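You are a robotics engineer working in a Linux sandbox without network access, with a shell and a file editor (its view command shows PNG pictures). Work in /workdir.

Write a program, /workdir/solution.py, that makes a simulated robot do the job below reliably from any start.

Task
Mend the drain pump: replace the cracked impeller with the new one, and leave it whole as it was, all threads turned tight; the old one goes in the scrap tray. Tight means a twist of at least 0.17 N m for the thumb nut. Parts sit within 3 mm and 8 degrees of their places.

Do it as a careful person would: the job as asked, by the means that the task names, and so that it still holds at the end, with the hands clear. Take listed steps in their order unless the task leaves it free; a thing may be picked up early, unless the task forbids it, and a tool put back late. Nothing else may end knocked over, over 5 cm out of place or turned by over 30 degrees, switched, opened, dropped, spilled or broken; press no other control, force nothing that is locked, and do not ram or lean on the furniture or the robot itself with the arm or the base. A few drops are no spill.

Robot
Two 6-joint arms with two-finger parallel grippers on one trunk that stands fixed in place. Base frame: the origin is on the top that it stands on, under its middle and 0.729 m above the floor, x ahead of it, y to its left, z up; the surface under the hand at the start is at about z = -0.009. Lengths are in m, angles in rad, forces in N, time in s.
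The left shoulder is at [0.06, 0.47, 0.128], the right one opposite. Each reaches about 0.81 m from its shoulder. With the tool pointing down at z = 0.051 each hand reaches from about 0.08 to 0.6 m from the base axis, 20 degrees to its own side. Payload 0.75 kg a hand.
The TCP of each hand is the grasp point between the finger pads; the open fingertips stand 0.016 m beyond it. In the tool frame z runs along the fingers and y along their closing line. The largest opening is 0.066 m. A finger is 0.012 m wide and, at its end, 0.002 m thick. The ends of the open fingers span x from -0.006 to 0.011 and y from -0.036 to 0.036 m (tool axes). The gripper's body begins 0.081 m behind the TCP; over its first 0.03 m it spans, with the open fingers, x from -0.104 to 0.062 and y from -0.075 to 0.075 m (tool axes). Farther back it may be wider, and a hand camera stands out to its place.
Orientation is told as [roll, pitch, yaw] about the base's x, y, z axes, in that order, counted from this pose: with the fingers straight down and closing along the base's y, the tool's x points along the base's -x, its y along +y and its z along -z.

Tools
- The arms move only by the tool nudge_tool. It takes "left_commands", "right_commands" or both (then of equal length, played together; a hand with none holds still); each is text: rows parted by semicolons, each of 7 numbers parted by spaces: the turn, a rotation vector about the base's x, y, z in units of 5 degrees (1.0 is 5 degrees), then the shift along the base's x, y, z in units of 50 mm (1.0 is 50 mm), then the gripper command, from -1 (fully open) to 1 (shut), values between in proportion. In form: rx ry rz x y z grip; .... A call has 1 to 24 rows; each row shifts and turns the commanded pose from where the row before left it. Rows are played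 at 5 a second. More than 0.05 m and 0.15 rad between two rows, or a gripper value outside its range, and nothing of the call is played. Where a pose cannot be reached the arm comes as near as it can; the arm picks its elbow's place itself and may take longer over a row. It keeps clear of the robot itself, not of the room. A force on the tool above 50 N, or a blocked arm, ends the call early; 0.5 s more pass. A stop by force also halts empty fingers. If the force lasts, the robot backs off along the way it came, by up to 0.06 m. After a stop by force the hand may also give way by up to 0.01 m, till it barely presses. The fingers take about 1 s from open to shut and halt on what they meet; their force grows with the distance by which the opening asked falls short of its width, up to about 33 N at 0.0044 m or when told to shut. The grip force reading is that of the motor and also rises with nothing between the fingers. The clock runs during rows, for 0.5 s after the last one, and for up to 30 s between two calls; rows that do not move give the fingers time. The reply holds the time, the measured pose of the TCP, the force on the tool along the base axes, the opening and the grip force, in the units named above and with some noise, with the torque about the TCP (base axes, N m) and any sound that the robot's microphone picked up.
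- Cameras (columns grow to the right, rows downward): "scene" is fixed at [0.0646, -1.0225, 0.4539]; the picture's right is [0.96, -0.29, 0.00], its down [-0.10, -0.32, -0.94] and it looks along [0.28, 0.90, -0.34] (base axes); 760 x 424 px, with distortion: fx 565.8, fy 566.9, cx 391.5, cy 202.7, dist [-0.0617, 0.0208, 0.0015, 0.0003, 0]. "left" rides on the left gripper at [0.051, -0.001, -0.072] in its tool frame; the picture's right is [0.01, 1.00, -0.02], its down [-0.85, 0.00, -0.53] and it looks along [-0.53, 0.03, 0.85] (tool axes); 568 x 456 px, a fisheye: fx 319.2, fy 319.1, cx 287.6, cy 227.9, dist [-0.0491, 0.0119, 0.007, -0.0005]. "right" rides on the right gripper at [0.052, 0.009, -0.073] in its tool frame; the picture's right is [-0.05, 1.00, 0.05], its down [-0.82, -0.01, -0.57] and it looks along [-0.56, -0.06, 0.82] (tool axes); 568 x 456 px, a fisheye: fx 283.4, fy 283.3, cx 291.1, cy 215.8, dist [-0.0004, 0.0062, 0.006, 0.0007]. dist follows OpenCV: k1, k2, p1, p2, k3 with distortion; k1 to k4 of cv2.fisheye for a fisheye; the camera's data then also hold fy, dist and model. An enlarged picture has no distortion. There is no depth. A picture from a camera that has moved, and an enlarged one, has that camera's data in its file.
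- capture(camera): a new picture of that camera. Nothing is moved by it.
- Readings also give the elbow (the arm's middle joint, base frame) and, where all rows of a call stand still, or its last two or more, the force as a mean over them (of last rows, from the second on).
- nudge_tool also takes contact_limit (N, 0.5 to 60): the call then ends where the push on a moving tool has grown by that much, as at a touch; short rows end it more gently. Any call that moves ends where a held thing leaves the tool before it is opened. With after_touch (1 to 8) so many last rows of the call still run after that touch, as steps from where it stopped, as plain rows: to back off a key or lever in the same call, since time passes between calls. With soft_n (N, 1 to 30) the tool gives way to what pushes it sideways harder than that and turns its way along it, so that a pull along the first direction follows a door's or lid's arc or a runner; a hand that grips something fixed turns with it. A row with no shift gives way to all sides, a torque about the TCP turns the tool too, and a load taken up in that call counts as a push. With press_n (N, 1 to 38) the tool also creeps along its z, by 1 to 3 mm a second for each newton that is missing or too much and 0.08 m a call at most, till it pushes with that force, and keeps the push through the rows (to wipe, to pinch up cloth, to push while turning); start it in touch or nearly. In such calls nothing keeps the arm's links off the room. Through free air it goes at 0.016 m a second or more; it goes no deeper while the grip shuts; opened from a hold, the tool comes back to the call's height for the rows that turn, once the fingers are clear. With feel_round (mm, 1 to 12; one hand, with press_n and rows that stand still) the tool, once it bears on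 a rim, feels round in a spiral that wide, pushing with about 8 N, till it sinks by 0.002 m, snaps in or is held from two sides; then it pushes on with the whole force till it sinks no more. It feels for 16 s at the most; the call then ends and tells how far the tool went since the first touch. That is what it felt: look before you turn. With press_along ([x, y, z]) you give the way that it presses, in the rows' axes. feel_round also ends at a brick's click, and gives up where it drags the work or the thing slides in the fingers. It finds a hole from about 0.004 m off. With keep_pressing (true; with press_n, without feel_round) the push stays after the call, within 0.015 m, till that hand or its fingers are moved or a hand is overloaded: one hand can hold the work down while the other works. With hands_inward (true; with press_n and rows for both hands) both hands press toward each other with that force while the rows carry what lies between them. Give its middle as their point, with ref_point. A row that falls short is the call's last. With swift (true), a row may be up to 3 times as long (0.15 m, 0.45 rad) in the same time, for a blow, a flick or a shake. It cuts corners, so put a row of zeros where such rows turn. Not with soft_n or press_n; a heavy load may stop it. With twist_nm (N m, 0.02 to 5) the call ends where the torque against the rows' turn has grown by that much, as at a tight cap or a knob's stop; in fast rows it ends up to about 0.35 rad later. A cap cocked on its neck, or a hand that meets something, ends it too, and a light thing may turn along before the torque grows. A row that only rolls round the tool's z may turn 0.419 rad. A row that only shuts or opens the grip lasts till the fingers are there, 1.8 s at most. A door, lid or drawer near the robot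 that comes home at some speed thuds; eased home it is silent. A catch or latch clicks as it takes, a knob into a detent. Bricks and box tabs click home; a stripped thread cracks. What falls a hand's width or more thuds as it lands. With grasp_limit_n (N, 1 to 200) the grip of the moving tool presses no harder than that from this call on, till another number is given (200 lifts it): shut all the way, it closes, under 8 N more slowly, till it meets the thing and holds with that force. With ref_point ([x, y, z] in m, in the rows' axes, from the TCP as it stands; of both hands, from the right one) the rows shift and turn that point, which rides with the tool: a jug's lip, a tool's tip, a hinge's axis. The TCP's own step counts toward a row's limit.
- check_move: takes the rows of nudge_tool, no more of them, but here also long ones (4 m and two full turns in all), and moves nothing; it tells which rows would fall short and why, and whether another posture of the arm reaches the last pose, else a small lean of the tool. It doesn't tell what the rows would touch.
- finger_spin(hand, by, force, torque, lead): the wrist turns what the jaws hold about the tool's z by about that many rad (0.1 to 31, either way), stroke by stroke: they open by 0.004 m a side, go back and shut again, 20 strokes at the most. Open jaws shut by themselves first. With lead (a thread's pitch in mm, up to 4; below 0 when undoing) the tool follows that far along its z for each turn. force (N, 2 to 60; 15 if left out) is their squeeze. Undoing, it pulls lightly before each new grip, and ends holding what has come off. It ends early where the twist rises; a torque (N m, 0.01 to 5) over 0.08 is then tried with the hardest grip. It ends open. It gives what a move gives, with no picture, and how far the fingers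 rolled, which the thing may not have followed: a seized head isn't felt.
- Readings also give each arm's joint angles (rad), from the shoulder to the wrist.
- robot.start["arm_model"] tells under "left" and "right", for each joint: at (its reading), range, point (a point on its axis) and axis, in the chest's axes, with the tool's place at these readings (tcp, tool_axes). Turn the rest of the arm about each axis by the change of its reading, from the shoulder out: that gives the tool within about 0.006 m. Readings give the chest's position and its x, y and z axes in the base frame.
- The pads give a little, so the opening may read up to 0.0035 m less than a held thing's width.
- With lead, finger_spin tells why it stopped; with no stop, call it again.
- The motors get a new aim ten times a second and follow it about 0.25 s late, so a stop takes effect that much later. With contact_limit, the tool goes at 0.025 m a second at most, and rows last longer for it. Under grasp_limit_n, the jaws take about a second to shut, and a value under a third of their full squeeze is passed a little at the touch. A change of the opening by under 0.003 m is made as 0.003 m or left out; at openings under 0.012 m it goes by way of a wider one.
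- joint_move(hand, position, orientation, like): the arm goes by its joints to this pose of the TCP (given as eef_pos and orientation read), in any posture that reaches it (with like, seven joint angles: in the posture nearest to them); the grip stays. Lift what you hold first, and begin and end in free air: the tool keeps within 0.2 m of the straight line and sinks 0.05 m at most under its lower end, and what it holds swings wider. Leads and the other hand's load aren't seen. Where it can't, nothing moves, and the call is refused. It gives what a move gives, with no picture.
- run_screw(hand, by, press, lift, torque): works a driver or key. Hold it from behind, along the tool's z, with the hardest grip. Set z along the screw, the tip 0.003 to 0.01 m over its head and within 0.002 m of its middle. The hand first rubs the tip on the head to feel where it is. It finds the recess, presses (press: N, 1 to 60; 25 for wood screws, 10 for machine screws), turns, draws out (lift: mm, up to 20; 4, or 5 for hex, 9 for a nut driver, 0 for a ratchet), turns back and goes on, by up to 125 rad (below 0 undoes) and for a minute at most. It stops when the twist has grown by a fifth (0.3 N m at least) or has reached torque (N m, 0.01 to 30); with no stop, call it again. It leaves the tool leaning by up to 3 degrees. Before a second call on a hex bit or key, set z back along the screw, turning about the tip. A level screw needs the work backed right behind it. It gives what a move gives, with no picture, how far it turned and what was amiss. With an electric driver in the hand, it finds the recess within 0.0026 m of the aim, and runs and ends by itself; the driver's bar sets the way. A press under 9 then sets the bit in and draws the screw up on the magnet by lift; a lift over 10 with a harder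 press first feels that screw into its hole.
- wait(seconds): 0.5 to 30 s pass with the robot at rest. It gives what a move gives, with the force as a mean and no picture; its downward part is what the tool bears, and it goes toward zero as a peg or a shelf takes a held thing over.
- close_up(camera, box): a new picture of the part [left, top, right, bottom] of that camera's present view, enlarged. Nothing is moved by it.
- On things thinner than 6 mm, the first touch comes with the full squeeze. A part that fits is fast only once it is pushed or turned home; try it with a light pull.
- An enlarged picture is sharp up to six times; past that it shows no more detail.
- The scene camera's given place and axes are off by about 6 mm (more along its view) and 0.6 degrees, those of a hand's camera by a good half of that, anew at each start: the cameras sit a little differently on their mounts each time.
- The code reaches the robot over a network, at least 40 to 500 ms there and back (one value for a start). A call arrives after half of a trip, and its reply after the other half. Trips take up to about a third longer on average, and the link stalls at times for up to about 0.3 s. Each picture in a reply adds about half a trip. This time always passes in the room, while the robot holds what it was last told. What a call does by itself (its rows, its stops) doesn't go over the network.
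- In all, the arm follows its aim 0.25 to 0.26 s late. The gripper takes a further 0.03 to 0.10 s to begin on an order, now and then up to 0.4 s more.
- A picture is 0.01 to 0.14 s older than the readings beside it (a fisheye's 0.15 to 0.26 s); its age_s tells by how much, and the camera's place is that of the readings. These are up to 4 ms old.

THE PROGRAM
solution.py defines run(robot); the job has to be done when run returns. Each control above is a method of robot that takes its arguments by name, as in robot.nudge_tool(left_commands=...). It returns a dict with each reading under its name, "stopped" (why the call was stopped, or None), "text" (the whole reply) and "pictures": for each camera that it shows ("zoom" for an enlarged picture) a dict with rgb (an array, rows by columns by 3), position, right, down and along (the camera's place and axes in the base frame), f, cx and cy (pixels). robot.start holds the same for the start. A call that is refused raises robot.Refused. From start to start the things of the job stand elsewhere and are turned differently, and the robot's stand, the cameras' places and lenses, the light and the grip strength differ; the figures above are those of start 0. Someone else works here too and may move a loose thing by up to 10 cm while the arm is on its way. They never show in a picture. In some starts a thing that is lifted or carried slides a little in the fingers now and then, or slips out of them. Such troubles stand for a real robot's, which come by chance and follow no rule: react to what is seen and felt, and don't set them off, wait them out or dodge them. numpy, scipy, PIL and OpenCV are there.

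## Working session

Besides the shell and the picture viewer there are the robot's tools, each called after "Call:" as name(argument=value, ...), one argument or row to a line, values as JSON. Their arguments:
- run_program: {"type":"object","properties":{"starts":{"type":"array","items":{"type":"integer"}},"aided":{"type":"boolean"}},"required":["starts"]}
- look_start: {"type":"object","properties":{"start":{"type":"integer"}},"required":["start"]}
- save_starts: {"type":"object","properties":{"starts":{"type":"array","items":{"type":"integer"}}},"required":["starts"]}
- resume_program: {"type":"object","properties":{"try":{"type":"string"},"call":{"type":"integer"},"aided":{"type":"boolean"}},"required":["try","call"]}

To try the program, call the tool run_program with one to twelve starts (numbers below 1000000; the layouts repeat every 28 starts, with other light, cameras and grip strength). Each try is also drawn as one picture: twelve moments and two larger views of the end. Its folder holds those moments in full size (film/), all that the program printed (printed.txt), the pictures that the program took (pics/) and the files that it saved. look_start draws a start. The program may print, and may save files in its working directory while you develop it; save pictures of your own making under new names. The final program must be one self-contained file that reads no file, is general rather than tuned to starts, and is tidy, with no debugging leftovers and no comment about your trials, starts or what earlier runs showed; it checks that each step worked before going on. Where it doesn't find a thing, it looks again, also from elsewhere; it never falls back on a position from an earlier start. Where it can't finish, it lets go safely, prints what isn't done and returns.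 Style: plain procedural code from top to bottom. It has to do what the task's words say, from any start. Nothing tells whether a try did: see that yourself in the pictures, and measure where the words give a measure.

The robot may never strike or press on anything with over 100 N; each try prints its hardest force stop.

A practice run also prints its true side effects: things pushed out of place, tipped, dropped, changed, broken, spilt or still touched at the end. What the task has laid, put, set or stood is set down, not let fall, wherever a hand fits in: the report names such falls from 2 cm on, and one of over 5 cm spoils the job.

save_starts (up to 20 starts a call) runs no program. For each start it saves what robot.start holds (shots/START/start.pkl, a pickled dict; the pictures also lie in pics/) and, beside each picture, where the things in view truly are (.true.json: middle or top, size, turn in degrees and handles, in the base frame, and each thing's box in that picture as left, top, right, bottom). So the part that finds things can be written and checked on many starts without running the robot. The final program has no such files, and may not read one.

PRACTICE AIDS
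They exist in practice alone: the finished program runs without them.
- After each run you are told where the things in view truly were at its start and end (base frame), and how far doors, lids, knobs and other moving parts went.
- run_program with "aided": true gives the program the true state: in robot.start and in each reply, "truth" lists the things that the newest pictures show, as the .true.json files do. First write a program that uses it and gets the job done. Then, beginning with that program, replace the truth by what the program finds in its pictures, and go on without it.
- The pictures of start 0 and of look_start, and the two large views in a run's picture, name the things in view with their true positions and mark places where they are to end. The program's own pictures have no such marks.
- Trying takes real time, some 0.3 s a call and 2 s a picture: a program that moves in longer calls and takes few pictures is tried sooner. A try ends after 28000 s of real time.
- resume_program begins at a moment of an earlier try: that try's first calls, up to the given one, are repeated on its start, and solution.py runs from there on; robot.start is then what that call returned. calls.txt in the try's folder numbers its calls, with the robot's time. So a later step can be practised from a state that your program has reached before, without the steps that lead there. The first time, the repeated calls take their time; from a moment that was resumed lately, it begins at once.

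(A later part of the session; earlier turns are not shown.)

View /workdir/v/a.jpg

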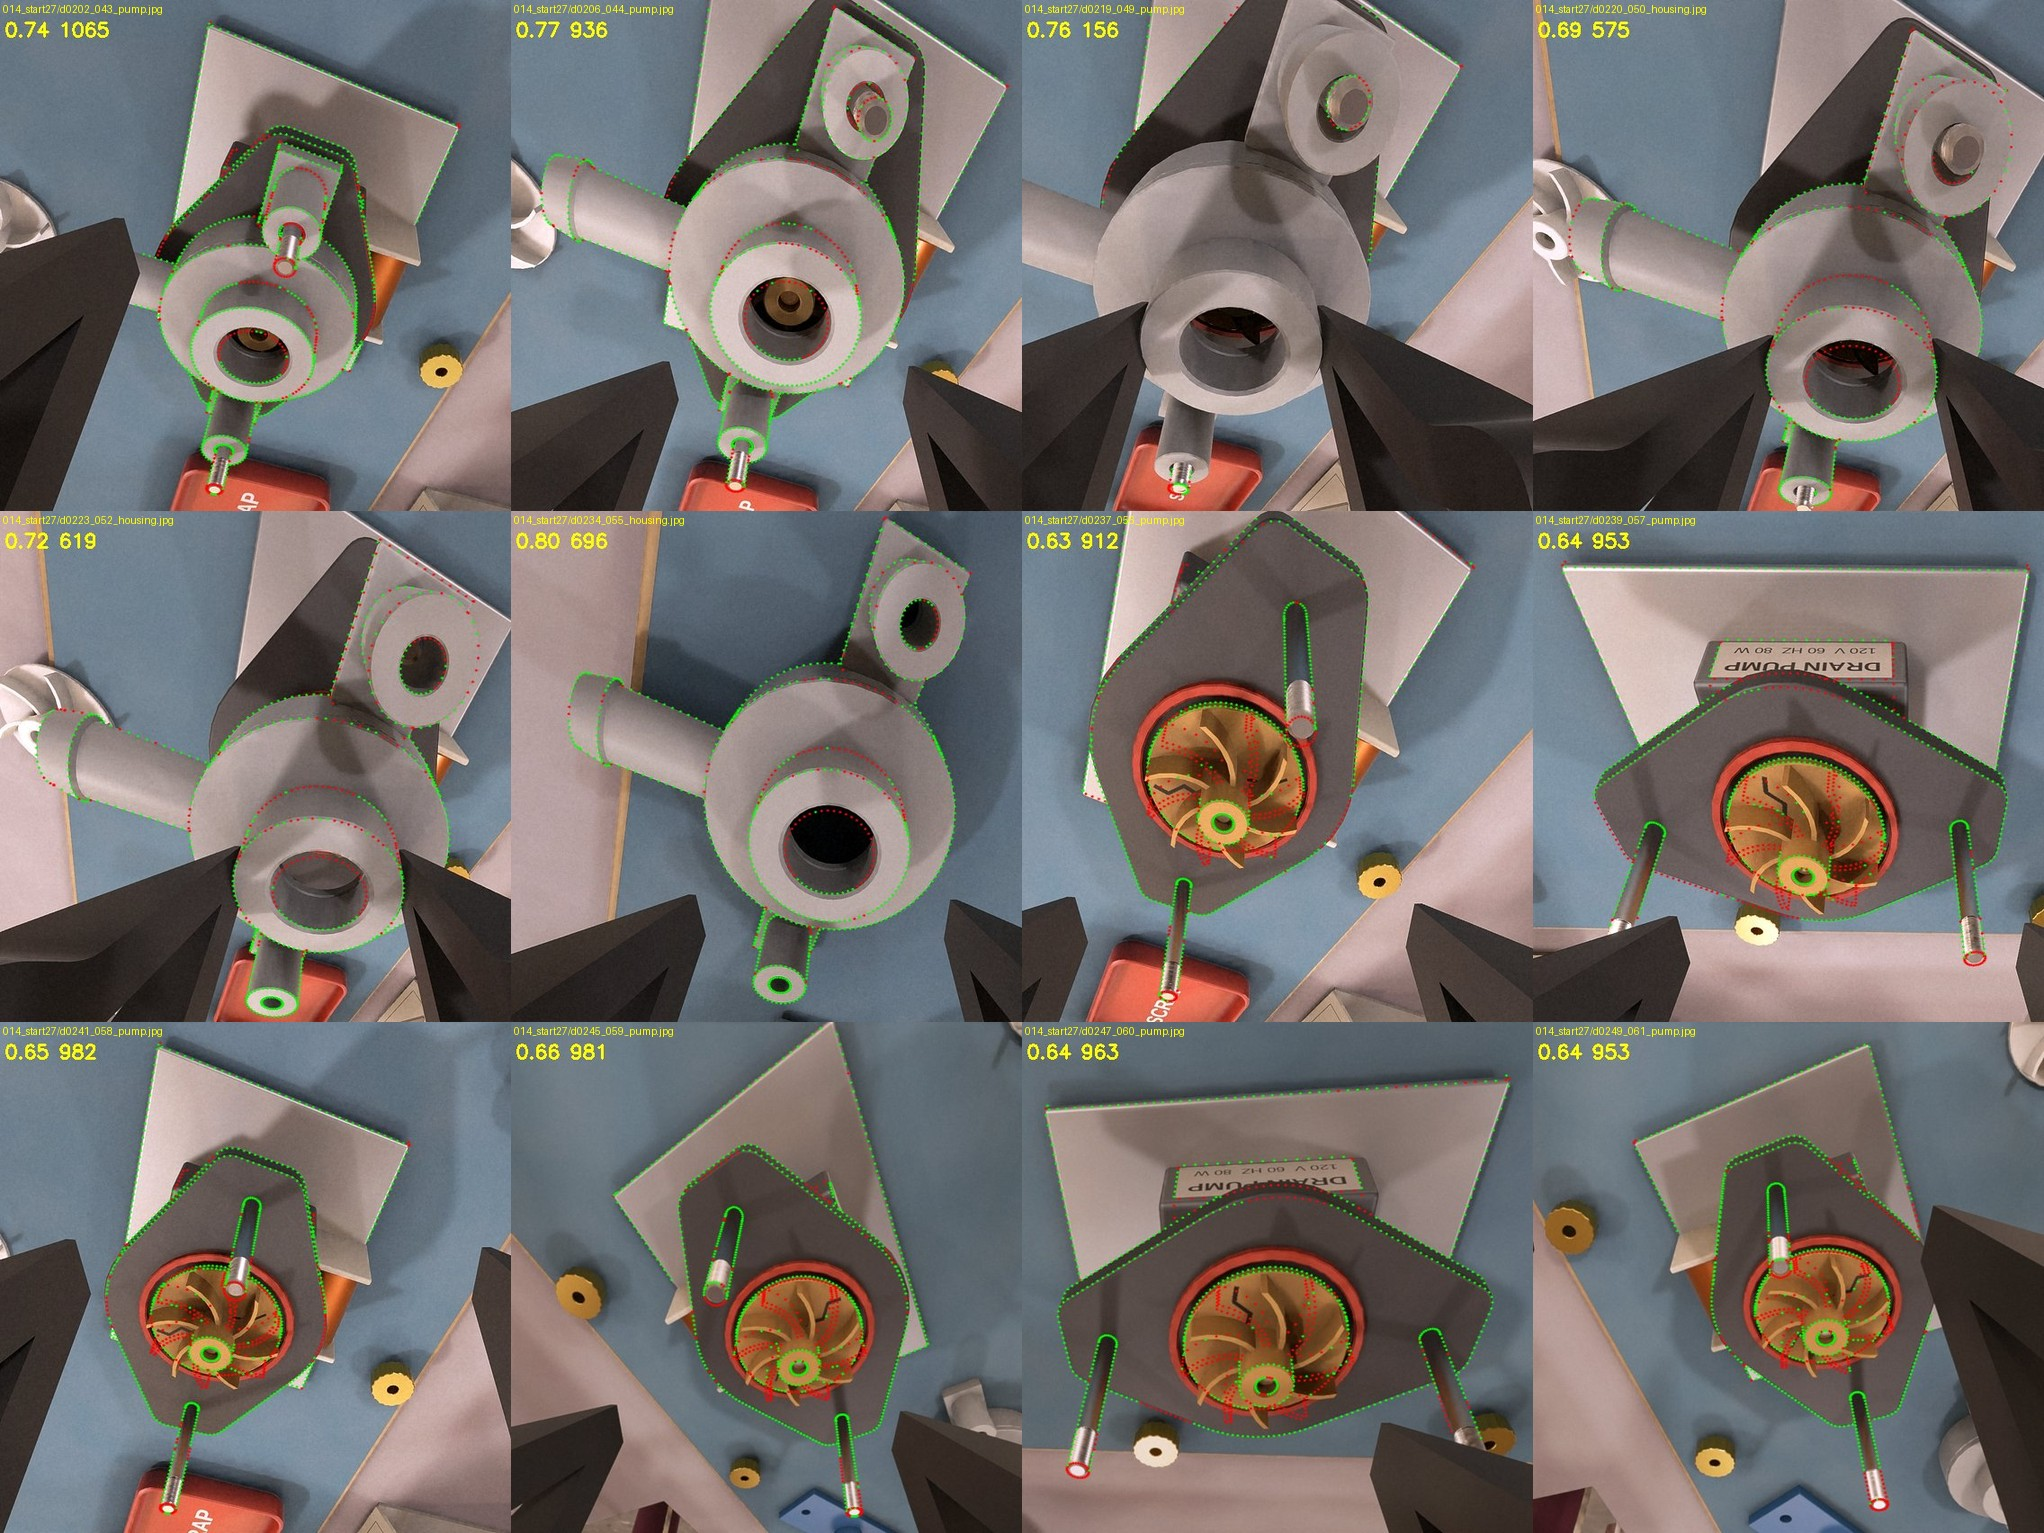

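```bash
cd /workdir && ls && wc -l src/* && cat build.py && cat src/a_geom.py src/b_parts.py
```

```text
P.json
build.py
cams.pkl
cams.py
dev.py
devmodels.py
fing.py
fr.py
imp.py
k.py
k2.py
kin.py
mont.py
obs.pkl
off.py
pics
runs
shots
solution.py
src
start0
summ.py
t.py
tray.py
v
x1.py
x2.py
x3.py
x4.py
  192 src/a_geom.py
   46 src/b_parts.py
  141 src/c_vision.py
  244 src/d_motion.py
  134 src/e_look.py
   47 src/f_find.py
   48 src/g_handle.py
   20 src/y_job.py
   42 src/z_dev.py
  914 total
import sys,re,glob,pickle,base64
# build.py [final] [extra.py] [resume=run:call]
args=sys.argv[1:]
final='final' in args
fs=sorted(glob.glob('/workdir/src/[a-y]_*.py'))
src=''.join(open(f).read() for f in fs)
if final:
    src=''.join(l for l in src.splitlines(True) if not l.rstrip().endswith('#D')).rstrip()+'\n'
else:
    src+='\n'+open('/workdir/src/z_dev.py').read()
    for a in args:
        if a.startswith('resume='):
            run,call=a[7:].split(':');f=open(f'/workdir/runs/{run}/states.pkl','rb')
            while True:
                c,tag,job=pickle.load(f)
                if str(c)==call or tag==call: break
            print('resume at call',c,tag)
            src+='\ndef new_job(robot):\n    job=pickle.loads(base64.b64decode(%r));job["robot"]=robot;DEV["calls"]=%d;take_readings(job,robot.start) if "left_eef_pos" in robot.start else 0\n    return job\n'%(base64.b64encode(pickle.dumps(job)),c)
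    for a in args:
        if a.endswith('.py'): src+='\n'+open(a).read()
compile(src,'solution.py','exec')
open('/workdir/solution.py','w').write(src)
import cv2
import numpy as np
from numpy.lib.stride_tricks import sliding_window_view
from scipy.linalg import block_diag
from scipy.spatial import ConvexHull

MM = 0.001
DEG = np.pi / 180
UP = np.array([0.0, 0.0, 1.0])
FINGERS_DOWN = np.diag([-1.0, 1.0, -1.0])


# ---------------------------------------------------------------- poses

def rot(vector):
    return cv2.Rodrigues(np.asarray(vector, float))[0]


def rotvec(R):
    v = np.array([R[2, 1] - R[1, 2], R[0, 2] - R[2, 0], R[1, 0] - R[0, 1]]) / 2
    sine, cosine = np.linalg.norm(v), (np.trace(R) - 1) / 2
    if cosine < -0.9:
        return cv2.Rodrigues(np.ascontiguousarray(R))[0].ravel()
    return v * (np.arctan2(sine, cosine) / sine if sine > 1e-12 else 1.0)


def pose(position=(0, 0, 0), R=None):
    T = np.eye(4)
    T[:3, 3] = position
    if R is not None:
        T[:3, :3] = R
    return T


def level(position, yaw):
    return pose(position, rot(UP * yaw))


def inv(T):
    return pose(-T[:3, :3].T @ T[:3, 3], T[:3, :3].T)


def apply(T, points):
    return np.asarray(points, float) @ T[:3, :3].T + T[:3, 3]


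def shifted(T, by):
    return pose(T[:3, 3] + by, T[:3, :3])


def plus(T, step):
    """T after a shift step[:3] and a turn step[3:] about its own origin."""
    return pose(T[:3, 3] + step[:3], rot(step[3:]) @ T[:3, :3])


def minus(A, B):
    """The step that takes B to A."""
    return np.r_[A[:3, 3] - B[:3, 3], rotvec(A[:3, :3] @ B[:3, :3].T)]


def unit(v):
    return v / np.maximum(np.linalg.norm(v, axis=-1, keepdims=True), 1e-12)


def size(v):
    return float(np.linalg.norm(v))


def wrap(angle, period=2 * np.pi):
    return (angle + period / 2) % period - period / 2


def yaw_of(T):
    return float(np.arctan2(-T[0, 1], T[1, 1]))


def tilt_of(T):
    return float(np.arccos(np.clip(T[2, 2], -1, 1)))


def swing(a, b):
    """The smallest rotation that takes direction a to direction b."""
    axis = np.cross(a, b)
    return rot(unit(axis) * np.arctan2(size(axis), np.dot(a, b)))


# ---------------------------------------------------------------- shapes (given in mm)

def path(points, spacing=1.5):
    """Evenly spaced rows of [point, direction] along a polyline."""
    points = np.asarray(points, float)
    steps = np.diff(points, axis=0)
    ends = np.r_[0, np.cumsum(np.linalg.norm(steps, axis=1))]
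    count = max(2, int(round(ends[-1] / spacing)))
    at = (np.arange(count) + 0.5) * ends[-1] / count
    k = np.searchsorted(ends, at) - 1
    along = unit(steps[k])
    return np.c_[points[k] + along * (at - ends[k])[:, None], along]


def ring(radius, z, y=0.0, count=None):
    count = count or int(np.clip(4 * radius, 28, 120))
    a = np.arange(count) * 2 * np.pi / count
    return np.c_[radius * np.cos(a), y + radius * np.sin(a), np.full(count, z), -np.sin(a), np.cos(a), 0 * a]


def piece(edges=(), corners=None, sides=()):
    """Sharp edges, the corners of a convex body that hides what is behind it, and round sides."""
    return {"edges": list(edges), "bodies": [] if corners is None else [np.asarray(corners, float)],
            "sides": list(sides)}


def cylinder(radius, z0, z1, y=0.0, hole=0.0, top_radius=None, foot=True, top=True):
    upper = top_radius or radius
    edges = [ring(upper, z1, y)] * top + [ring(radius, z0, y)] * foot + [ring(hole, z1, y)] * bool(hole)
    corners = np.r_[ring(radius, z0, y, 24), ring(upper, z1, y, 24)][:, :3]
    return piece(edges, corners, [np.array([0, y, z0, radius, 0, y, z1, upper])])


def prism(outline, z0, z1, spacing=2.0, foot=True):
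    outline = np.asarray(outline, float)
    low, high = (np.c_[outline, np.full(len(outline), z)] for z in (z0, z1))
    edges = [path(np.r_[face, face[:1]], spacing) for face in [high] + [low] * foot]
    if len(outline) == 4:
        edges += [path([a, b], spacing) for a, b in zip(low, high)]
    return piece(edges, np.r_[low, high])


def block(x0, x1, y0, y1, z0, z1, spacing=2.0, foot=True):
    return prism([(x0, y0), (x1, y0), (x1, y1), (x0, y1)], z0, z1, spacing, foot)


def wall(line, thickness, z0, z1):
    """The pieces of a thin upright wall along a curved line."""
    out = unit(np.cross(np.gradient(line, axis=0), UP)) * thickness / 2
    tops, feet = ([line + side * out + UP * z for side in (-1, 1)] for z in (z1, z0))
    edges = [path(np.r_[top, foot[-1:]], 1.8) for top, foot in zip(tops, feet)] + [path(foot, 3.5) for foot in feet]
    return [piece(edges)] + [piece(corners=np.vstack([e[k:k + 3:2] for e in tops + feet])) for k in range(0, len(line) - 2, 2)]


def round_outline(circles):
    """The outline of a band stretched round circles (x, y, radius)."""
    points = np.vstack([ring(r, 0, y, 72)[:, :2] + (x, 0) for x, y, r in circles])
    return points[ConvexHull(points).vertices]


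def placed(pieces, T):
    R = T[:3, :3]
    return [{"edges": [np.c_[apply(T, e[:, :3]), e[:, 3:] @ R.T] for e in p["edges"]],
             "bodies": [apply(T, b) for b in p["bodies"]],
             "sides": [np.r_[apply(T, s[:3]), s[3], apply(T, s[4:7]), s[7]] for s in p["sides"]]} for p in pieces]


def shape(pieces, scale=1.0):
    """Pieces joined into one model, in metres."""
    k = scale * MM
    bodies = [b * k for p in pieces for b in p["bodies"]]
    faces = [np.unique(ConvexHull(b).equations.round(7), axis=0) for b in bodies]
    edges = [e for p in pieces for e in p["edges"]] + [np.zeros((0, 6))]
    return {"edges": np.vstack(edges) * [k, k, k, 1, 1, 1], "sides": [s * k for p in pieces for s in p["sides"]],
            "faces": np.vstack(faces + [np.zeros((0, 4))]), "first": np.cumsum([0] + [len(f) for f in faces])[:-1]}


def hidden(model, points, eye, margin=-0.15 * MM):
    """Which points the model's bodies hide from the eye (all in the model's frame)."""
    if not len(model["faces"]) or not len(points):
        return np.zeros(len(points), bool)
    normals, offsets = model["faces"][:, :3], model["faces"][:, 3] - margin
    at_point = (points @ normals.T + offsets).astype(np.float32)
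    change = (normals @ eye + offsets).astype(np.float32) - at_point
    change[change == 0] = 1e-12
    crossing = -at_point / change
    enter = np.maximum.reduceat(np.where(change < 0, crossing, 0), model["first"], axis=1)
    leave = np.minimum.reduceat(np.where(change > 0, crossing, 1), model["first"], axis=1)
    return (np.maximum(enter, 0) < np.minimum(leave, 1)).any(axis=1)


def outlines(model, eye):
    """The model's sharp edges and the outlines of its round sides, as seen from the eye."""
    rows = [model["edges"]]
    for side in model["sides"]:
        a, b = side[:3], side[4:7]
        axis = unit(b - a)
        height = (eye - a) @ axis
        out = eye - a - height * axis
        cosine = (side[3] + (side[7] - side[3]) * height / size(b - a)) / max(size(out), 1e-9)
        if abs(cosine) < 0.9:
            for sign in (-1, 1):
                way = cosine * unit(out) + sign * np.sqrt(1 - cosine ** 2) * np.cross(axis, unit(out))
                rows.append(path([a + way * side[3], b + way * side[7]], 2 * MM))
    return np.vstack(rows)


# ---------------------------------------------------------------- the pump's parts, each with its foot at z = 0

STUD_Y, STUD_TOP = 52.0, 126.0
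COVER = [block(-23.9, 23.9, -63.9, 63.9, 0, 7.7), cylinder(12.9, 7.7, 24.9, top=False),
         cylinder(14.2, 24.9, 32, hole=10.8, top_radius=12.5), piece([ring(3.7, 7.7, y) for y in (-STUD_Y, STUD_Y)])]
NUT = [cylinder(6.4, 0, 5.5, top=False), cylinder(12.27, 5.5, 15.9, hole=3.27)]
OUTLET = [cylinder(9.55, 36, 63, top=False, foot=False), cylinder(10.7, 63, 70.1, hole=7.4, top_radius=9)]
HOUSING = ([cylinder(36.5, 0, 21.6), cylinder(21.6, 21.6, 38.1, hole=12)]
           + [block(-11, 11, side * 35, side * 64, 0, 7.6) for side in (-1, 1)]
           + [cylinder(8.9, 7.6, 38.1, side * STUD_Y, hole=3.7) for side in (-1, 1)]
           + placed(OUTLET, pose((0, 0, 11.4), rot((0, -np.pi / 2, 0)))))
VANE = wall([rot(UP * 0.61 * t)[:, 0] * (7.6 + 18.2 * t) for t in np.linspace(0, 1, 9)], 1.6, 2.2, 12.5)
IMPELLER = ([cylinder(26, 0, 2.2), cylinder(8.07, 2.2, 21.25, hole=3.26, foot=False)]
            + [p for k in range(6) for p in placed(VANE, level((0, 0, 0), k * np.pi / 3))])
FLANGE = round_outline([(0, 0, 44)] + [(x, y, 8.4) for x in (-8.9, 8.9) for y in (-58.6, 58.6)])
MOTOR = ([block(-49.7, 59.7, -74.8, 74.8, 0, 5.9, 3, foot=False), block(-30.5, 30.5, -30.1, 30.1, 5.9, 33.4, 4),
          piece(corners=block(28, 57, -30, 30, 6, 36)["bodies"][0]),
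          cylinder(23.5, 33.4, 60.3, top=False, foot=False), prism(FLANGE, 60.3, 68)]
         + [cylinder(3, 68, STUD_TOP, side * STUD_Y) for side in (-1, 1)])
TRAY = [prism(round_outline([(x, y, 17) for x in (-33, 33) for y in (-48, 48)]), 0, 22, foot=False)]

# seat: its place on the motor; width: across the fingers; tips: the fingertips' height on it; turns: its symmetry
PARTS = {
    "old impeller": {"pieces": IMPELLER, "seat": (0, 0, 70), "width": 16, "tips": 15, "top": 22, "turns": 6},
    "new impeller": {"pieces": IMPELLER, "seat": (0, 0, 70), "width": 16, "tips": 15, "top": 22, "turns": 6},
    "housing": {"pieces": HOUSING, "seat": (0, 0, 68), "width": 43.3, "tips": 25, "top": 38.1, "turns": 1},
    "cover": {"pieces": COVER, "seat": (0, 0, 106.1), "width": 27, "tips": 15, "top": 32, "turns": 2},
    "left nut": {"pieces": NUT, "seat": (0, STUD_Y, 113.7), "width": 24.6, "tips": 4, "top": 15.9, "turns": 0},
    "right nut": {"pieces": NUT, "seat": (0, -STUD_Y, 113.7), "width": 24.6, "tips": 4, "top": 15.9, "turns": 0},
}
FINGERTIP = 15.8 * MM
WIDEST = 0.066


def finger_shape(gap):
    """Both fingers in the tool's frame, with the edges that the hand's camera sees in outline."""
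    outline = np.array([(-14.3, 3.64, -20), (-1.35, 0, 15.8), (8.68, 0, 15.8), (8.68, 1.6, 15.8), (15.5, 18.15, -20)])
    wedge = np.r_[outline, [(-1.35, 1.6, 15.8), (-29, 7.7, -60), (23.3, 7.7, -60), (23.3, 37, -60), (-29, 37, -60)]]
    knuckle = np.array([(x, y, z) for x in (-30, 20) for y in (12, 42) for z in (-24, -60)])
    pieces = []
    for side in (-1, 1):
        flip, out = (1, side, 1), (0, side * (gap / 2 / MM - 0.1), 0)
        pieces += [piece([path(outline * flip + out, 0.6)], wedge * flip + out), piece([], knuckle * flip + out)]
    return shape(pieces)
```

```bash
cd /workdir && cat src/c_vision.py src/d_motion.py
```

```text
# ---------------------------------------------------------------- fitting a model's edges to a picture

def pixels(picture, points):
    """Where points of the camera's frame fall in a picture."""
    if picture.get("model") == "fisheye":
        off_axis = np.maximum(np.hypot(points[:, 0], points[:, 1]), 1e-9)
        angle = np.minimum(np.arctan2(off_axis, points[:, 2]), 1.4)
        bent = angle * np.polyval(np.r_[picture["dist"][::-1], 1], angle ** 2)
        flat = points[:, :2] * (bent / off_axis)[:, None]
    else:
        flat = points[:, :2] / np.maximum(points[:, 2:], 1e-3)
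    return flat * (picture["f"], picture.get("fy", picture["f"])) + (picture["cx"] - 0.5, picture["cy"] - 0.5)


def sample(image, uv):
    uv = np.asarray(uv, np.float32)
    grid = uv if uv.ndim == 3 else uv[None]
    got = cv2.remap(image, grid[..., 0], grid[..., 1], cv2.INTER_LINEAR)
    return got if uv.ndim == 3 else got[0]


def prepared(picture):
    """A picture with its colour gradients, in units of a clear edge."""
    image = cv2.GaussianBlur(np.sqrt(picture["rgb"].astype(np.float32) + 8), (0, 0), 1.0)
    gx, gy = cv2.Scharr(image, -1, 1, 0) / 32, cv2.Scharr(image, -1, 0, 1) / 32
    grain = np.median(np.sqrt((gx ** 2 + gy ** 2).sum(axis=2)))
    clear = np.float32(0.05 + 3 * grain)
    return dict(picture, gx=gx / clear, gy=gy / clear, maps={})


def visible(picture, model, T, blockers=(), most=900):
    """Edge points of a model at pose T (camera frame) that the picture should show."""
    rows = outlines(model, inv(T)[:3, 3])
    rows = rows[::max(1, len(rows) // (2 * most))]
    points = apply(T, rows[:, :3])
    uv = pixels(picture, points)
    keep = (points[:, 2] > 0.02) & (uv > 4).all(axis=1) & (uv < np.array(picture["rgb"].shape[1::-1]) - 5).all(axis=1)
    keep &= np.linalg.norm(np.cross(unit(points), rows[:, 3:] @ T[:3, :3].T), axis=1) > 0.25
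    keep[keep] = ~hidden(model, rows[keep, :3], inv(T)[:3, 3])
    for other, at in blockers:
        back = inv(at)
        keep[keep] = ~hidden(other, apply(back, points[keep]), back[:3, 3], 0.7 * MM)
    return rows[keep]


def projected(picture, rows, T):
    points = apply(T, rows[:, :3])
    uv = pixels(picture, points)
    along = unit(pixels(picture, points + rows[:, 3:] @ T[:3, :3].T * 1e-4) - uv)
    return points, uv, np.c_[-along[:, 1], along[:, 0]]


def edges_across(picture, uv, normals, reach):
    """For each point: the offsets along its normal at which like-directed edges lie, and their strengths."""
    steps = np.arange(-reach - 1, reach + 2, dtype=float)
    grid = uv[:, None] + normals[:, None] * steps[None, :, None]
    gx, gy = sample(picture["gx"], grid), sample(picture["gy"], grid)
    nx, ny = normals[:, None, :1], normals[:, None, 1:]
    across = np.linalg.norm(gx * nx + gy * ny, axis=2)
    askew = np.linalg.norm(gx * ny - gy * nx, axis=2)[:, 1:-1]
    before, here, after = across[:, :-2], across[:, 1:-1], across[:, 2:]
    peak = (here > before) & (here >= after)
    offsets = steps[1:-1] + peak * 0.5 * (after - before) / np.maximum(2 * here - before - after, 1e-6)
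    return offsets, peak * np.clip(here - 1.5 * askew - 0.15, 0, 3)


def tie(up, across, height, tilt, turn):
    """The information in a pose that is known to within these spreads."""
    along = np.outer(up, up)
    flat = np.eye(3) - along
    return block_diag(flat / across ** 2 + along / height ** 2, flat / tilt ** 2 + along / turn ** 2)


def fit(picture, model, T, blockers, prior, reach=8):
    """Refines the pose T of a model. Gives the pose, the share of its edges found, and the fit's information."""
    first = T
    result = {"pose": T, "score": 0.0, "count": 0, "info": np.zeros((6, 6))}
    for widths in ([0.6 * reach, 0.45 * reach, 0.3 * reach], [0.25 * reach + 0.5, 1.8, 1.3], [1.0, 0.8, 0.8]):
        rows = visible(picture, model, T, blockers)
        if len(rows) < 25:
            return result
        points, uv, normals = projected(picture, rows, T)
        moves = [np.eye(3)[k] + 0 * points for k in range(3)] + [np.cross(np.eye(3)[k], points - T[:3, 3]) for k in range(3)]
        J = np.stack([((pixels(picture, points + 1e-5 * m) - uv) * normals).sum(axis=1) / 1e-5 for m in moves], axis=1)
        offsets, strengths = edges_across(picture, uv, normals, int(2 * widths[0]) + 2)
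        step = np.zeros(6)
        for width in np.repeat(widths, 2):
            likely = strengths * np.exp(-0.5 * ((offsets - (J @ step)[:, None]) / width) ** 2)
            best = likely.argmax(axis=1)[:, None]
            weight = np.take_along_axis(likely, best, 1)[:, 0]
            weight = weight / np.maximum(np.take_along_axis(strengths, best, 1)[:, 0], 1)
            weighted = J.T * weight / (2 * width) ** 2
            info = weighted @ J
            step = np.linalg.solve(info + prior, weighted @ np.take_along_axis(offsets, best, 1)[:, 0] - prior @ minus(T, first))
        T = plus(T, step)
    near = np.abs(offsets - (J @ step)[:, None]) < 1.3
    found = np.minimum(2 * (strengths * near).max(axis=1), 1)
    return {"pose": T, "score": float(found.mean()), "count": len(rows), "info": info}


def edge_maps(picture, cell):
    """For eight directions: how near each cell of the picture lies to an edge of that direction."""
    if cell not in picture["maps"]:
        gx, gy = picture["gx"], picture["gy"]
        xx, xy, yy = (gx * gx).sum(axis=2), (gx * gy).sum(axis=2), (gy * gy).sum(axis=2)
        maps = []
        for angle in np.arange(8) * np.pi / 8:
            c, s = np.float32(np.cos(angle)), np.float32(np.sin(angle))
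            across = np.maximum(c * c * xx + 2 * c * s * xy + s * s * yy, 0)
            strength = np.sqrt(across) - 1.8 * np.sqrt(np.maximum(xx + yy - across, 0))
            strength = cv2.dilate(np.clip(2 * strength - 0.9, 0, 1), np.ones((cell | 1, cell | 1), np.uint8))
            strength = cv2.GaussianBlur(strength, (0, 0), 0.6 * cell)[::cell, ::cell]
            maps.append(strength - 0.7 * cv2.blur(strength, (13, 13)))
        picture["maps"][cell] = np.array(maps)
    return picture["maps"][cell]


def search(picture, model, guesses, up, span, blockers, slack, keep=3, cell=3):
    """Slides each guessed pose by up to span across the direction up, and fits the best matches."""
    found = []
    for T in guesses:
        rows = visible(picture, model, T, blockers, most=200)
        if len(rows) < 25:
            continue
        points, uv, normals = projected(picture, rows, T)
        middle = points.mean(axis=0)
        ways = swing(UP, up if up[2] > 0 else -up)[:, :2].T
        per_metre = (pixels(picture, middle + ways * 1e-4) - pixels(picture, middle[None])) / 1e-4
        half = int(np.clip(span * np.linalg.norm(per_metre, axis=1).max() / cell, 1, 45))
        maps = np.pad(edge_maps(picture, cell), ((0, 0), (half, half + 1), (half, half + 1)))
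        direction = np.round(np.arctan2(normals[:, 1], normals[:, 0]) * 8 / np.pi).astype(int) % 8
        u, v = np.round(uv / cell).astype(int).T
        scores = sliding_window_view(maps, (2 * half + 1,) * 2, axis=(1, 2))[direction, v, u].sum(axis=0) / (len(rows) + 20)
        row, column = np.unravel_index(scores.argmax(), scores.shape)
        slide = np.linalg.solve(per_metre.T, (np.array([column, row]) - half) * cell) @ ways
        found.append((scores.max(), shifted(T, slide)))
    found.sort(key=lambda f: -f[0])
    fits = [fit(picture, model, T, blockers, tie(up, *slack), reach=2 * cell + 1) for _, T in found[:keep]]
    return sorted(fits, key=lambda f: -f["score"] * f["count"] / (f["count"] + 20))


# ---------------------------------------------------------------- the arms

JOINTS = [0, 1, 3, 4, 5, 6]
USUAL_JOINTS = np.array([1.1, 0.3, 1.3, 0.0, 1.6, 0.8])
DEAD_BAND = np.array([0.005, 0.011, 0.009, 0.0015, 0.001, 0.005])
STIFFNESS = np.array([75.0, 250.0, 190.0, 65.0, 90.0, 15.0])

# The calibration holds, for each arm, joint offsets, their drift with the angle and the camera's error on its
# mount; then the size of the pump's parts and the pump's place (x, y, z, yaw).
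SLOTS = {"left": 0, "right": 18}
SCALE, PUMP = 36, slice(37, 41)
ARM_SPREAD = [0.02, 0.012, 0.015, 0.05, 0.035, 0.04] + [0.008] * 5 + [0.002] + [0.0003] * 3 + [0.002] * 3


def forward(arm, q):
    """The tool's pose at these joint angles, and its Jacobian."""
    model = arm["model"]
    T, axes, points = arm["chest"], [], []
    for angle, j in zip(q, JOINTS):
        axis, point = unit(np.array(model["axis"][j])), np.array(model["point"][j])
        axes.append(T[:3, :3] @ axis)
        points.append(apply(T, point))
        R = rot(axis * (angle - model["at"][j]))
        T = T @ pose(point - R @ point, R)
    T = T @ pose(model["tcp"], squared(np.transpose(model["tool_axes"])))
    return T, np.c_[np.cross(axes, T[:3, 3] - points), axes].T


def squared(R):
    u, _, vt = np.linalg.svd(R)
    return u @ vt


def within_range(arm, q):
    low, high = np.array(arm["model"]["range"])[JOINTS].T
    return np.clip(q, low + [0.02, 0.02, 0.3, 0.02, 0.02, 0.02], high - 0.02)


def joints_for(arm, T, q):
    """The joint angles near q that bring the tool to T, or as near to it as the arm reaches."""
    weights = np.array([1, 1, 1, 0.2, 0.2, 0.2])
    for _ in range(40):
        now, J = forward(arm, q)
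        miss, J = minus(T, now) * weights, J * weights[:, None]
        for _ in range(3):
            step = np.linalg.solve(J.T @ J + 1e-6 * np.eye(6), J.T @ miss)
            J = J * (np.abs(within_range(arm, q + np.sign(step)) - within_range(arm, q)) > 1e-9)
        q, before = within_range(arm, q + step / max(1.0, np.abs(step).max() / 0.3)), q
        if size(q - before) < 1e-6:
            break
    return q


def joint_error(x, arm, q):
    own = x[SLOTS[arm["name"]]:]
    return own[:6] + own[6:12] * (q - USUAL_JOINTS)


def tool_pose(job, arm, x=None):
    """Where the tool truly is."""
    x = job["x"] if x is None else x
    return forward(arm, arm["q"] + joint_error(x, arm, arm["q"]))[0]


def camera_mount(job, arm, x=None):
    x = job["x"] if x is None else x
    return plus(np.eye(4), x[SLOTS[arm["name"]]:][12:18]) @ arm["camera"]


def camera_pose(job, arm, x=None):
    return tool_pose(job, arm, x) @ camera_mount(job, arm, x)


def hand(position, yaw, lean=(0, 0, 0)):
    """A tool pose with the fingers down."""
    return pose(position, rot(lean) @ rot(UP * yaw) @ FINGERS_DOWN)


def hand_angles(arm, T):
    """The yaw (within the wrist's range) and the lean of a tool pose."""
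    lean = swing(UP, -T[:3, 2])
    facing = heading(arm, T[:3, 3])
    return facing + wrap(yaw_of(lean.T @ T[:3, :3]) - facing), rotvec(lean)


def heading(arm, point):
    """The yaw at which the wrist stands in the middle of its range over that point."""
    return float(np.arctan2(point[1] - arm["shoulder"][1], point[0] - arm["shoulder"][0]))


def distance(arm, point):
    return size(np.asarray(point)[:2] - arm["shoulder"][:2])


def take_readings(job, reply):
    for name, arm in job["arms"].items():
        roll, pitch, yaw = reply[name + "_orientation"]
        arm["read"] = pose(reply[name + "_eef_pos"], rot((0, 0, yaw)) @ rot((0, pitch, 0)) @ rot((roll, 0, 0)) @ FINGERS_DOWN)
        rounded = np.array(reply[name + "_joint angles"])[JOINTS]
        T, J = forward(arm, rounded)
        arm["q"] = rounded + np.linalg.solve(J.T @ J + 0.02 ** 2 * np.eye(6), J.T @ minus(arm["read"], T))
        arm["gap"] = reply[name + "_finger_gap"]
        arm["force"] = np.array(reply[name + "_contact_force"])
        arm["torque"] = np.array(reply[name + "_ft_torque"])
    return reply


def sag(arm, q):
    """By how much each joint's aim has to lead it to bear the arm's weight."""
    forearm = np.sin(q[1] + q[2])
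    return np.array([0, -0.012 * forearm - 0.017 * np.sin(q[1]), -0.008 * forearm, 0, 0, 0]) + arm["trim"]


def play(job, arm, aims, grips=None, **options):
    """Plays a row for each set of joint aims, and gives the last reply."""
    rows = []
    for q, grip in zip(aims, grips or [arm["grip"]] * len(aims)):
        T = forward(arm, q)[0]
        step = minus(T, forward(arm, arm["aim"])[0])
        only_roll = size(np.cross(step[3:], T[:3, 2])) < 0.008
        count = int(max(size(step[:3]) / 0.048, size(step[3:]) / (0.41 if only_roll else 0.145))) + 1
        numbers = np.r_[step[3:] / (5 * DEG * count), step[:3] / (0.05 * count), grip]
        rows += [" ".join(f"{n:.5f}" for n in numbers)] * count
        arm["aim"], arm["grip"] = q, grip
    for first in range(0, len(rows), 24):
        commands = {arm["name"] + "_commands": "; ".join(rows[first:first + 24])}
        reply = take_readings(job, job["robot"].nudge_tool(**commands, **options))
        if reply["stopped"]:
            log("STOPPED", reply["stopped"])  #D
            arm["aim"] = arm["q"] + sag(arm, arm["q"]) + DEAD_BAND * arm["lead"]
            break
    trace(job, arm, reply)  #D
    return reply


def drive(job, arm, stations, free=True, **options):
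    """Takes the joints through these angles, leading each by its friction and sag."""
    aims, last, start = [], arm["q"], arm["q"]
    for q in stations:
        arm["lead"] = np.clip(arm["lead"] + (q - last) / 0.0006, -1, 1)
        aims.append(within_range(arm, q + sag(arm, q) + DEAD_BAND * arm["lead"]))
        last = q
    reply = play(job, arm, aims + aims[-1:], **options)
    lead = arm["aim"] - arm["q"] - sag(arm, arm["q"])
    if free:
        slid = (np.abs(arm["q"] - start) > 0.003) & (np.abs(arm["lead"]) == 1)
        surprise = lead - np.where(slid, DEAD_BAND * arm["lead"], np.clip(lead, -DEAD_BAND, DEAD_BAND))
        arm["trim"] = arm["trim"] + 0.6 * np.clip(surprise, -0.02, 0.02)
    note_lead(arm)
    return reply


def glide(job, arm, goals, pace=0.035, free=True, **options):
    """Moves the tool in straight lines through true poses, by pace metres a row."""
    now = tool_pose(job, arm)
    q = arm["q"] + joint_error(job["x"], arm, arm["q"])
    stations = []
    for goal in goals:
        (yaw0, lean0), (yaw1, lean1) = hand_angles(arm, now), hand_angles(arm, goal)
        shift = goal[:3, 3] - now[:3, 3]
        count = int(max(size(shift) / pace, np.hypot(yaw1 - yaw0, size(lean1 - lean0)) / 0.125)) + 1
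        for share in np.arange(1, count + 1) / count:
            q = joints_for(arm, hand(now[:3, 3] + share * shift, yaw0 + share * (yaw1 - yaw0), lean0 + share * (lean1 - lean0)), q)
            stations.append(q - joint_error(job["x"], arm, q - joint_error(job["x"], arm, q)))
        now = goal
    return drive(job, arm, stations, free, **options)


def settle(job, arm, goal, tip=FINGERTIP, across=0.4 * MM, height=1.0 * MM, turn=0.6 * DEG):
    """Brings the point that lies tip beyond the TCP to where goal has it, sparing the joints that stick."""
    ahead = pose((0, 0, tip))
    allowed = np.array([across, across, height, 0.7 * DEG, 0.7 * DEG, turn])
    jitter = np.array([0.0012, 0.002, 0.003, 0.001, 0.001, 0.002])
    for _ in range(8):
        now, J = forward(arm, arm["q"] + joint_error(job["x"], arm, arm["q"]))
        miss = minus(goal @ ahead, now @ ahead) / allowed
        log("    settle", (miss * allowed * 1000).round(1))  #D
        if np.abs(miss).max() < 1:
            return True
        J = np.r_[J[:3] + np.cross(J[3:].T, now[:3, 2] * tip).T, J[3:]] / allowed[:, None]
        choices = []
        for pick in range(16):
            used = np.array([pick & 1, pick & 2, pick & 4, 1, 1, pick & 8]) > 0
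            step = np.zeros(6)
            step[used] = np.linalg.lstsq(J[:, used], miss, rcond=None)[0]
            left = np.abs(miss - J @ step).max()
            choices.append((max(left - 0.7, 0) * 20 + left + 0.3 * np.sum((J * jitter)[:, used] ** 2), step))
        step = min(choices, key=lambda c: c[0])[1]
        lead = np.where(np.abs(step) > 0.0004, np.sign(step), np.clip(arm["lead"], -0.6, 0.6))
        start, change = arm["q"], step + 0.85 * DEAD_BAND * (lead - arm["lead"])
        play(job, arm, [within_range(arm, arm["aim"] + change)] * 2)
        slid = arm["q"] - start
        arm["lead"] = np.where(np.abs(slid) > 0.0025, np.sign(slid), np.clip(arm["lead"] + (change - slid) / DEAD_BAND, -1, 1))
    return False


def grip_for(gap):
    return float(np.clip(1 - 2 * gap / WIDEST, -1, 1))


def note_lead(arm):
    arm["lead"] = np.clip((arm["aim"] - arm["q"] - sag(arm, arm["q"])) / DEAD_BAND, -1, 1)


def set_fingers(job, arm, gap):
    if abs(grip_for(gap) - arm["grip"]) > 0.02:
        play(job, arm, [arm["aim"]] * 2, [grip_for(gap)] * 2)
        note_lead(arm)


def ease(job, arm, gap=None):
    """Stops pushing and lets the arm hang where it is; then opens the fingers to gap."""
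    aim = arm["q"] + sag(arm, arm["q"]) + DEAD_BAND * (0, -0.5, 0, 0, 0, 0)
    play(job, arm, [aim] * 3, [arm["grip"]] * 2 + [arm["grip"] if gap is None else grip_for(gap)])
    note_lead(arm)


def push(job, arm, newtons):
    """Bears straight down on what the hand touches (or pulls up, below zero)."""
    torques = -newtons * forward(arm, arm["q"])[1][2]
    lead = torques / STIFFNESS + DEAD_BAND * np.clip(torques / 0.5, -0.5, 0.5)
    play(job, arm, [within_range(arm, arm["q"] + sag(arm, arm["q"]) + lead)] * 3)
    note_lead(arm)



def wrist_angle(arm):
    return arm["side"] * arm["aim"][5]


def roll(job, arm, to, about=0.0, rise=0.0, pace=0.4, **options):
    """Rolls the wrist to the angle to (anticlockwise from above), round an axis set off along the tool's x."""
    first, turn = arm["aim"], to - wrist_angle(arm)
    start, J = forward(arm, first)
    count = int(abs(turn) / pace) + 1
    aims = []
    for share in np.arange(1, count + 1) / count:
        orbit = apply(start @ level((about, 0, 0), -turn * share), (-about, 0, 0)) - start[:3, 3]
        wrist = np.linalg.solve(J[:2, 3:5], orbit[:2])
        aims.append(first + np.r_[0, rise * share / J[2, 1], 0, wrist, arm["side"] * turn * share])
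    reply = play(job, arm, aims + aims[-1:] * 2, **options)
    note_lead(arm)
    return reply
```

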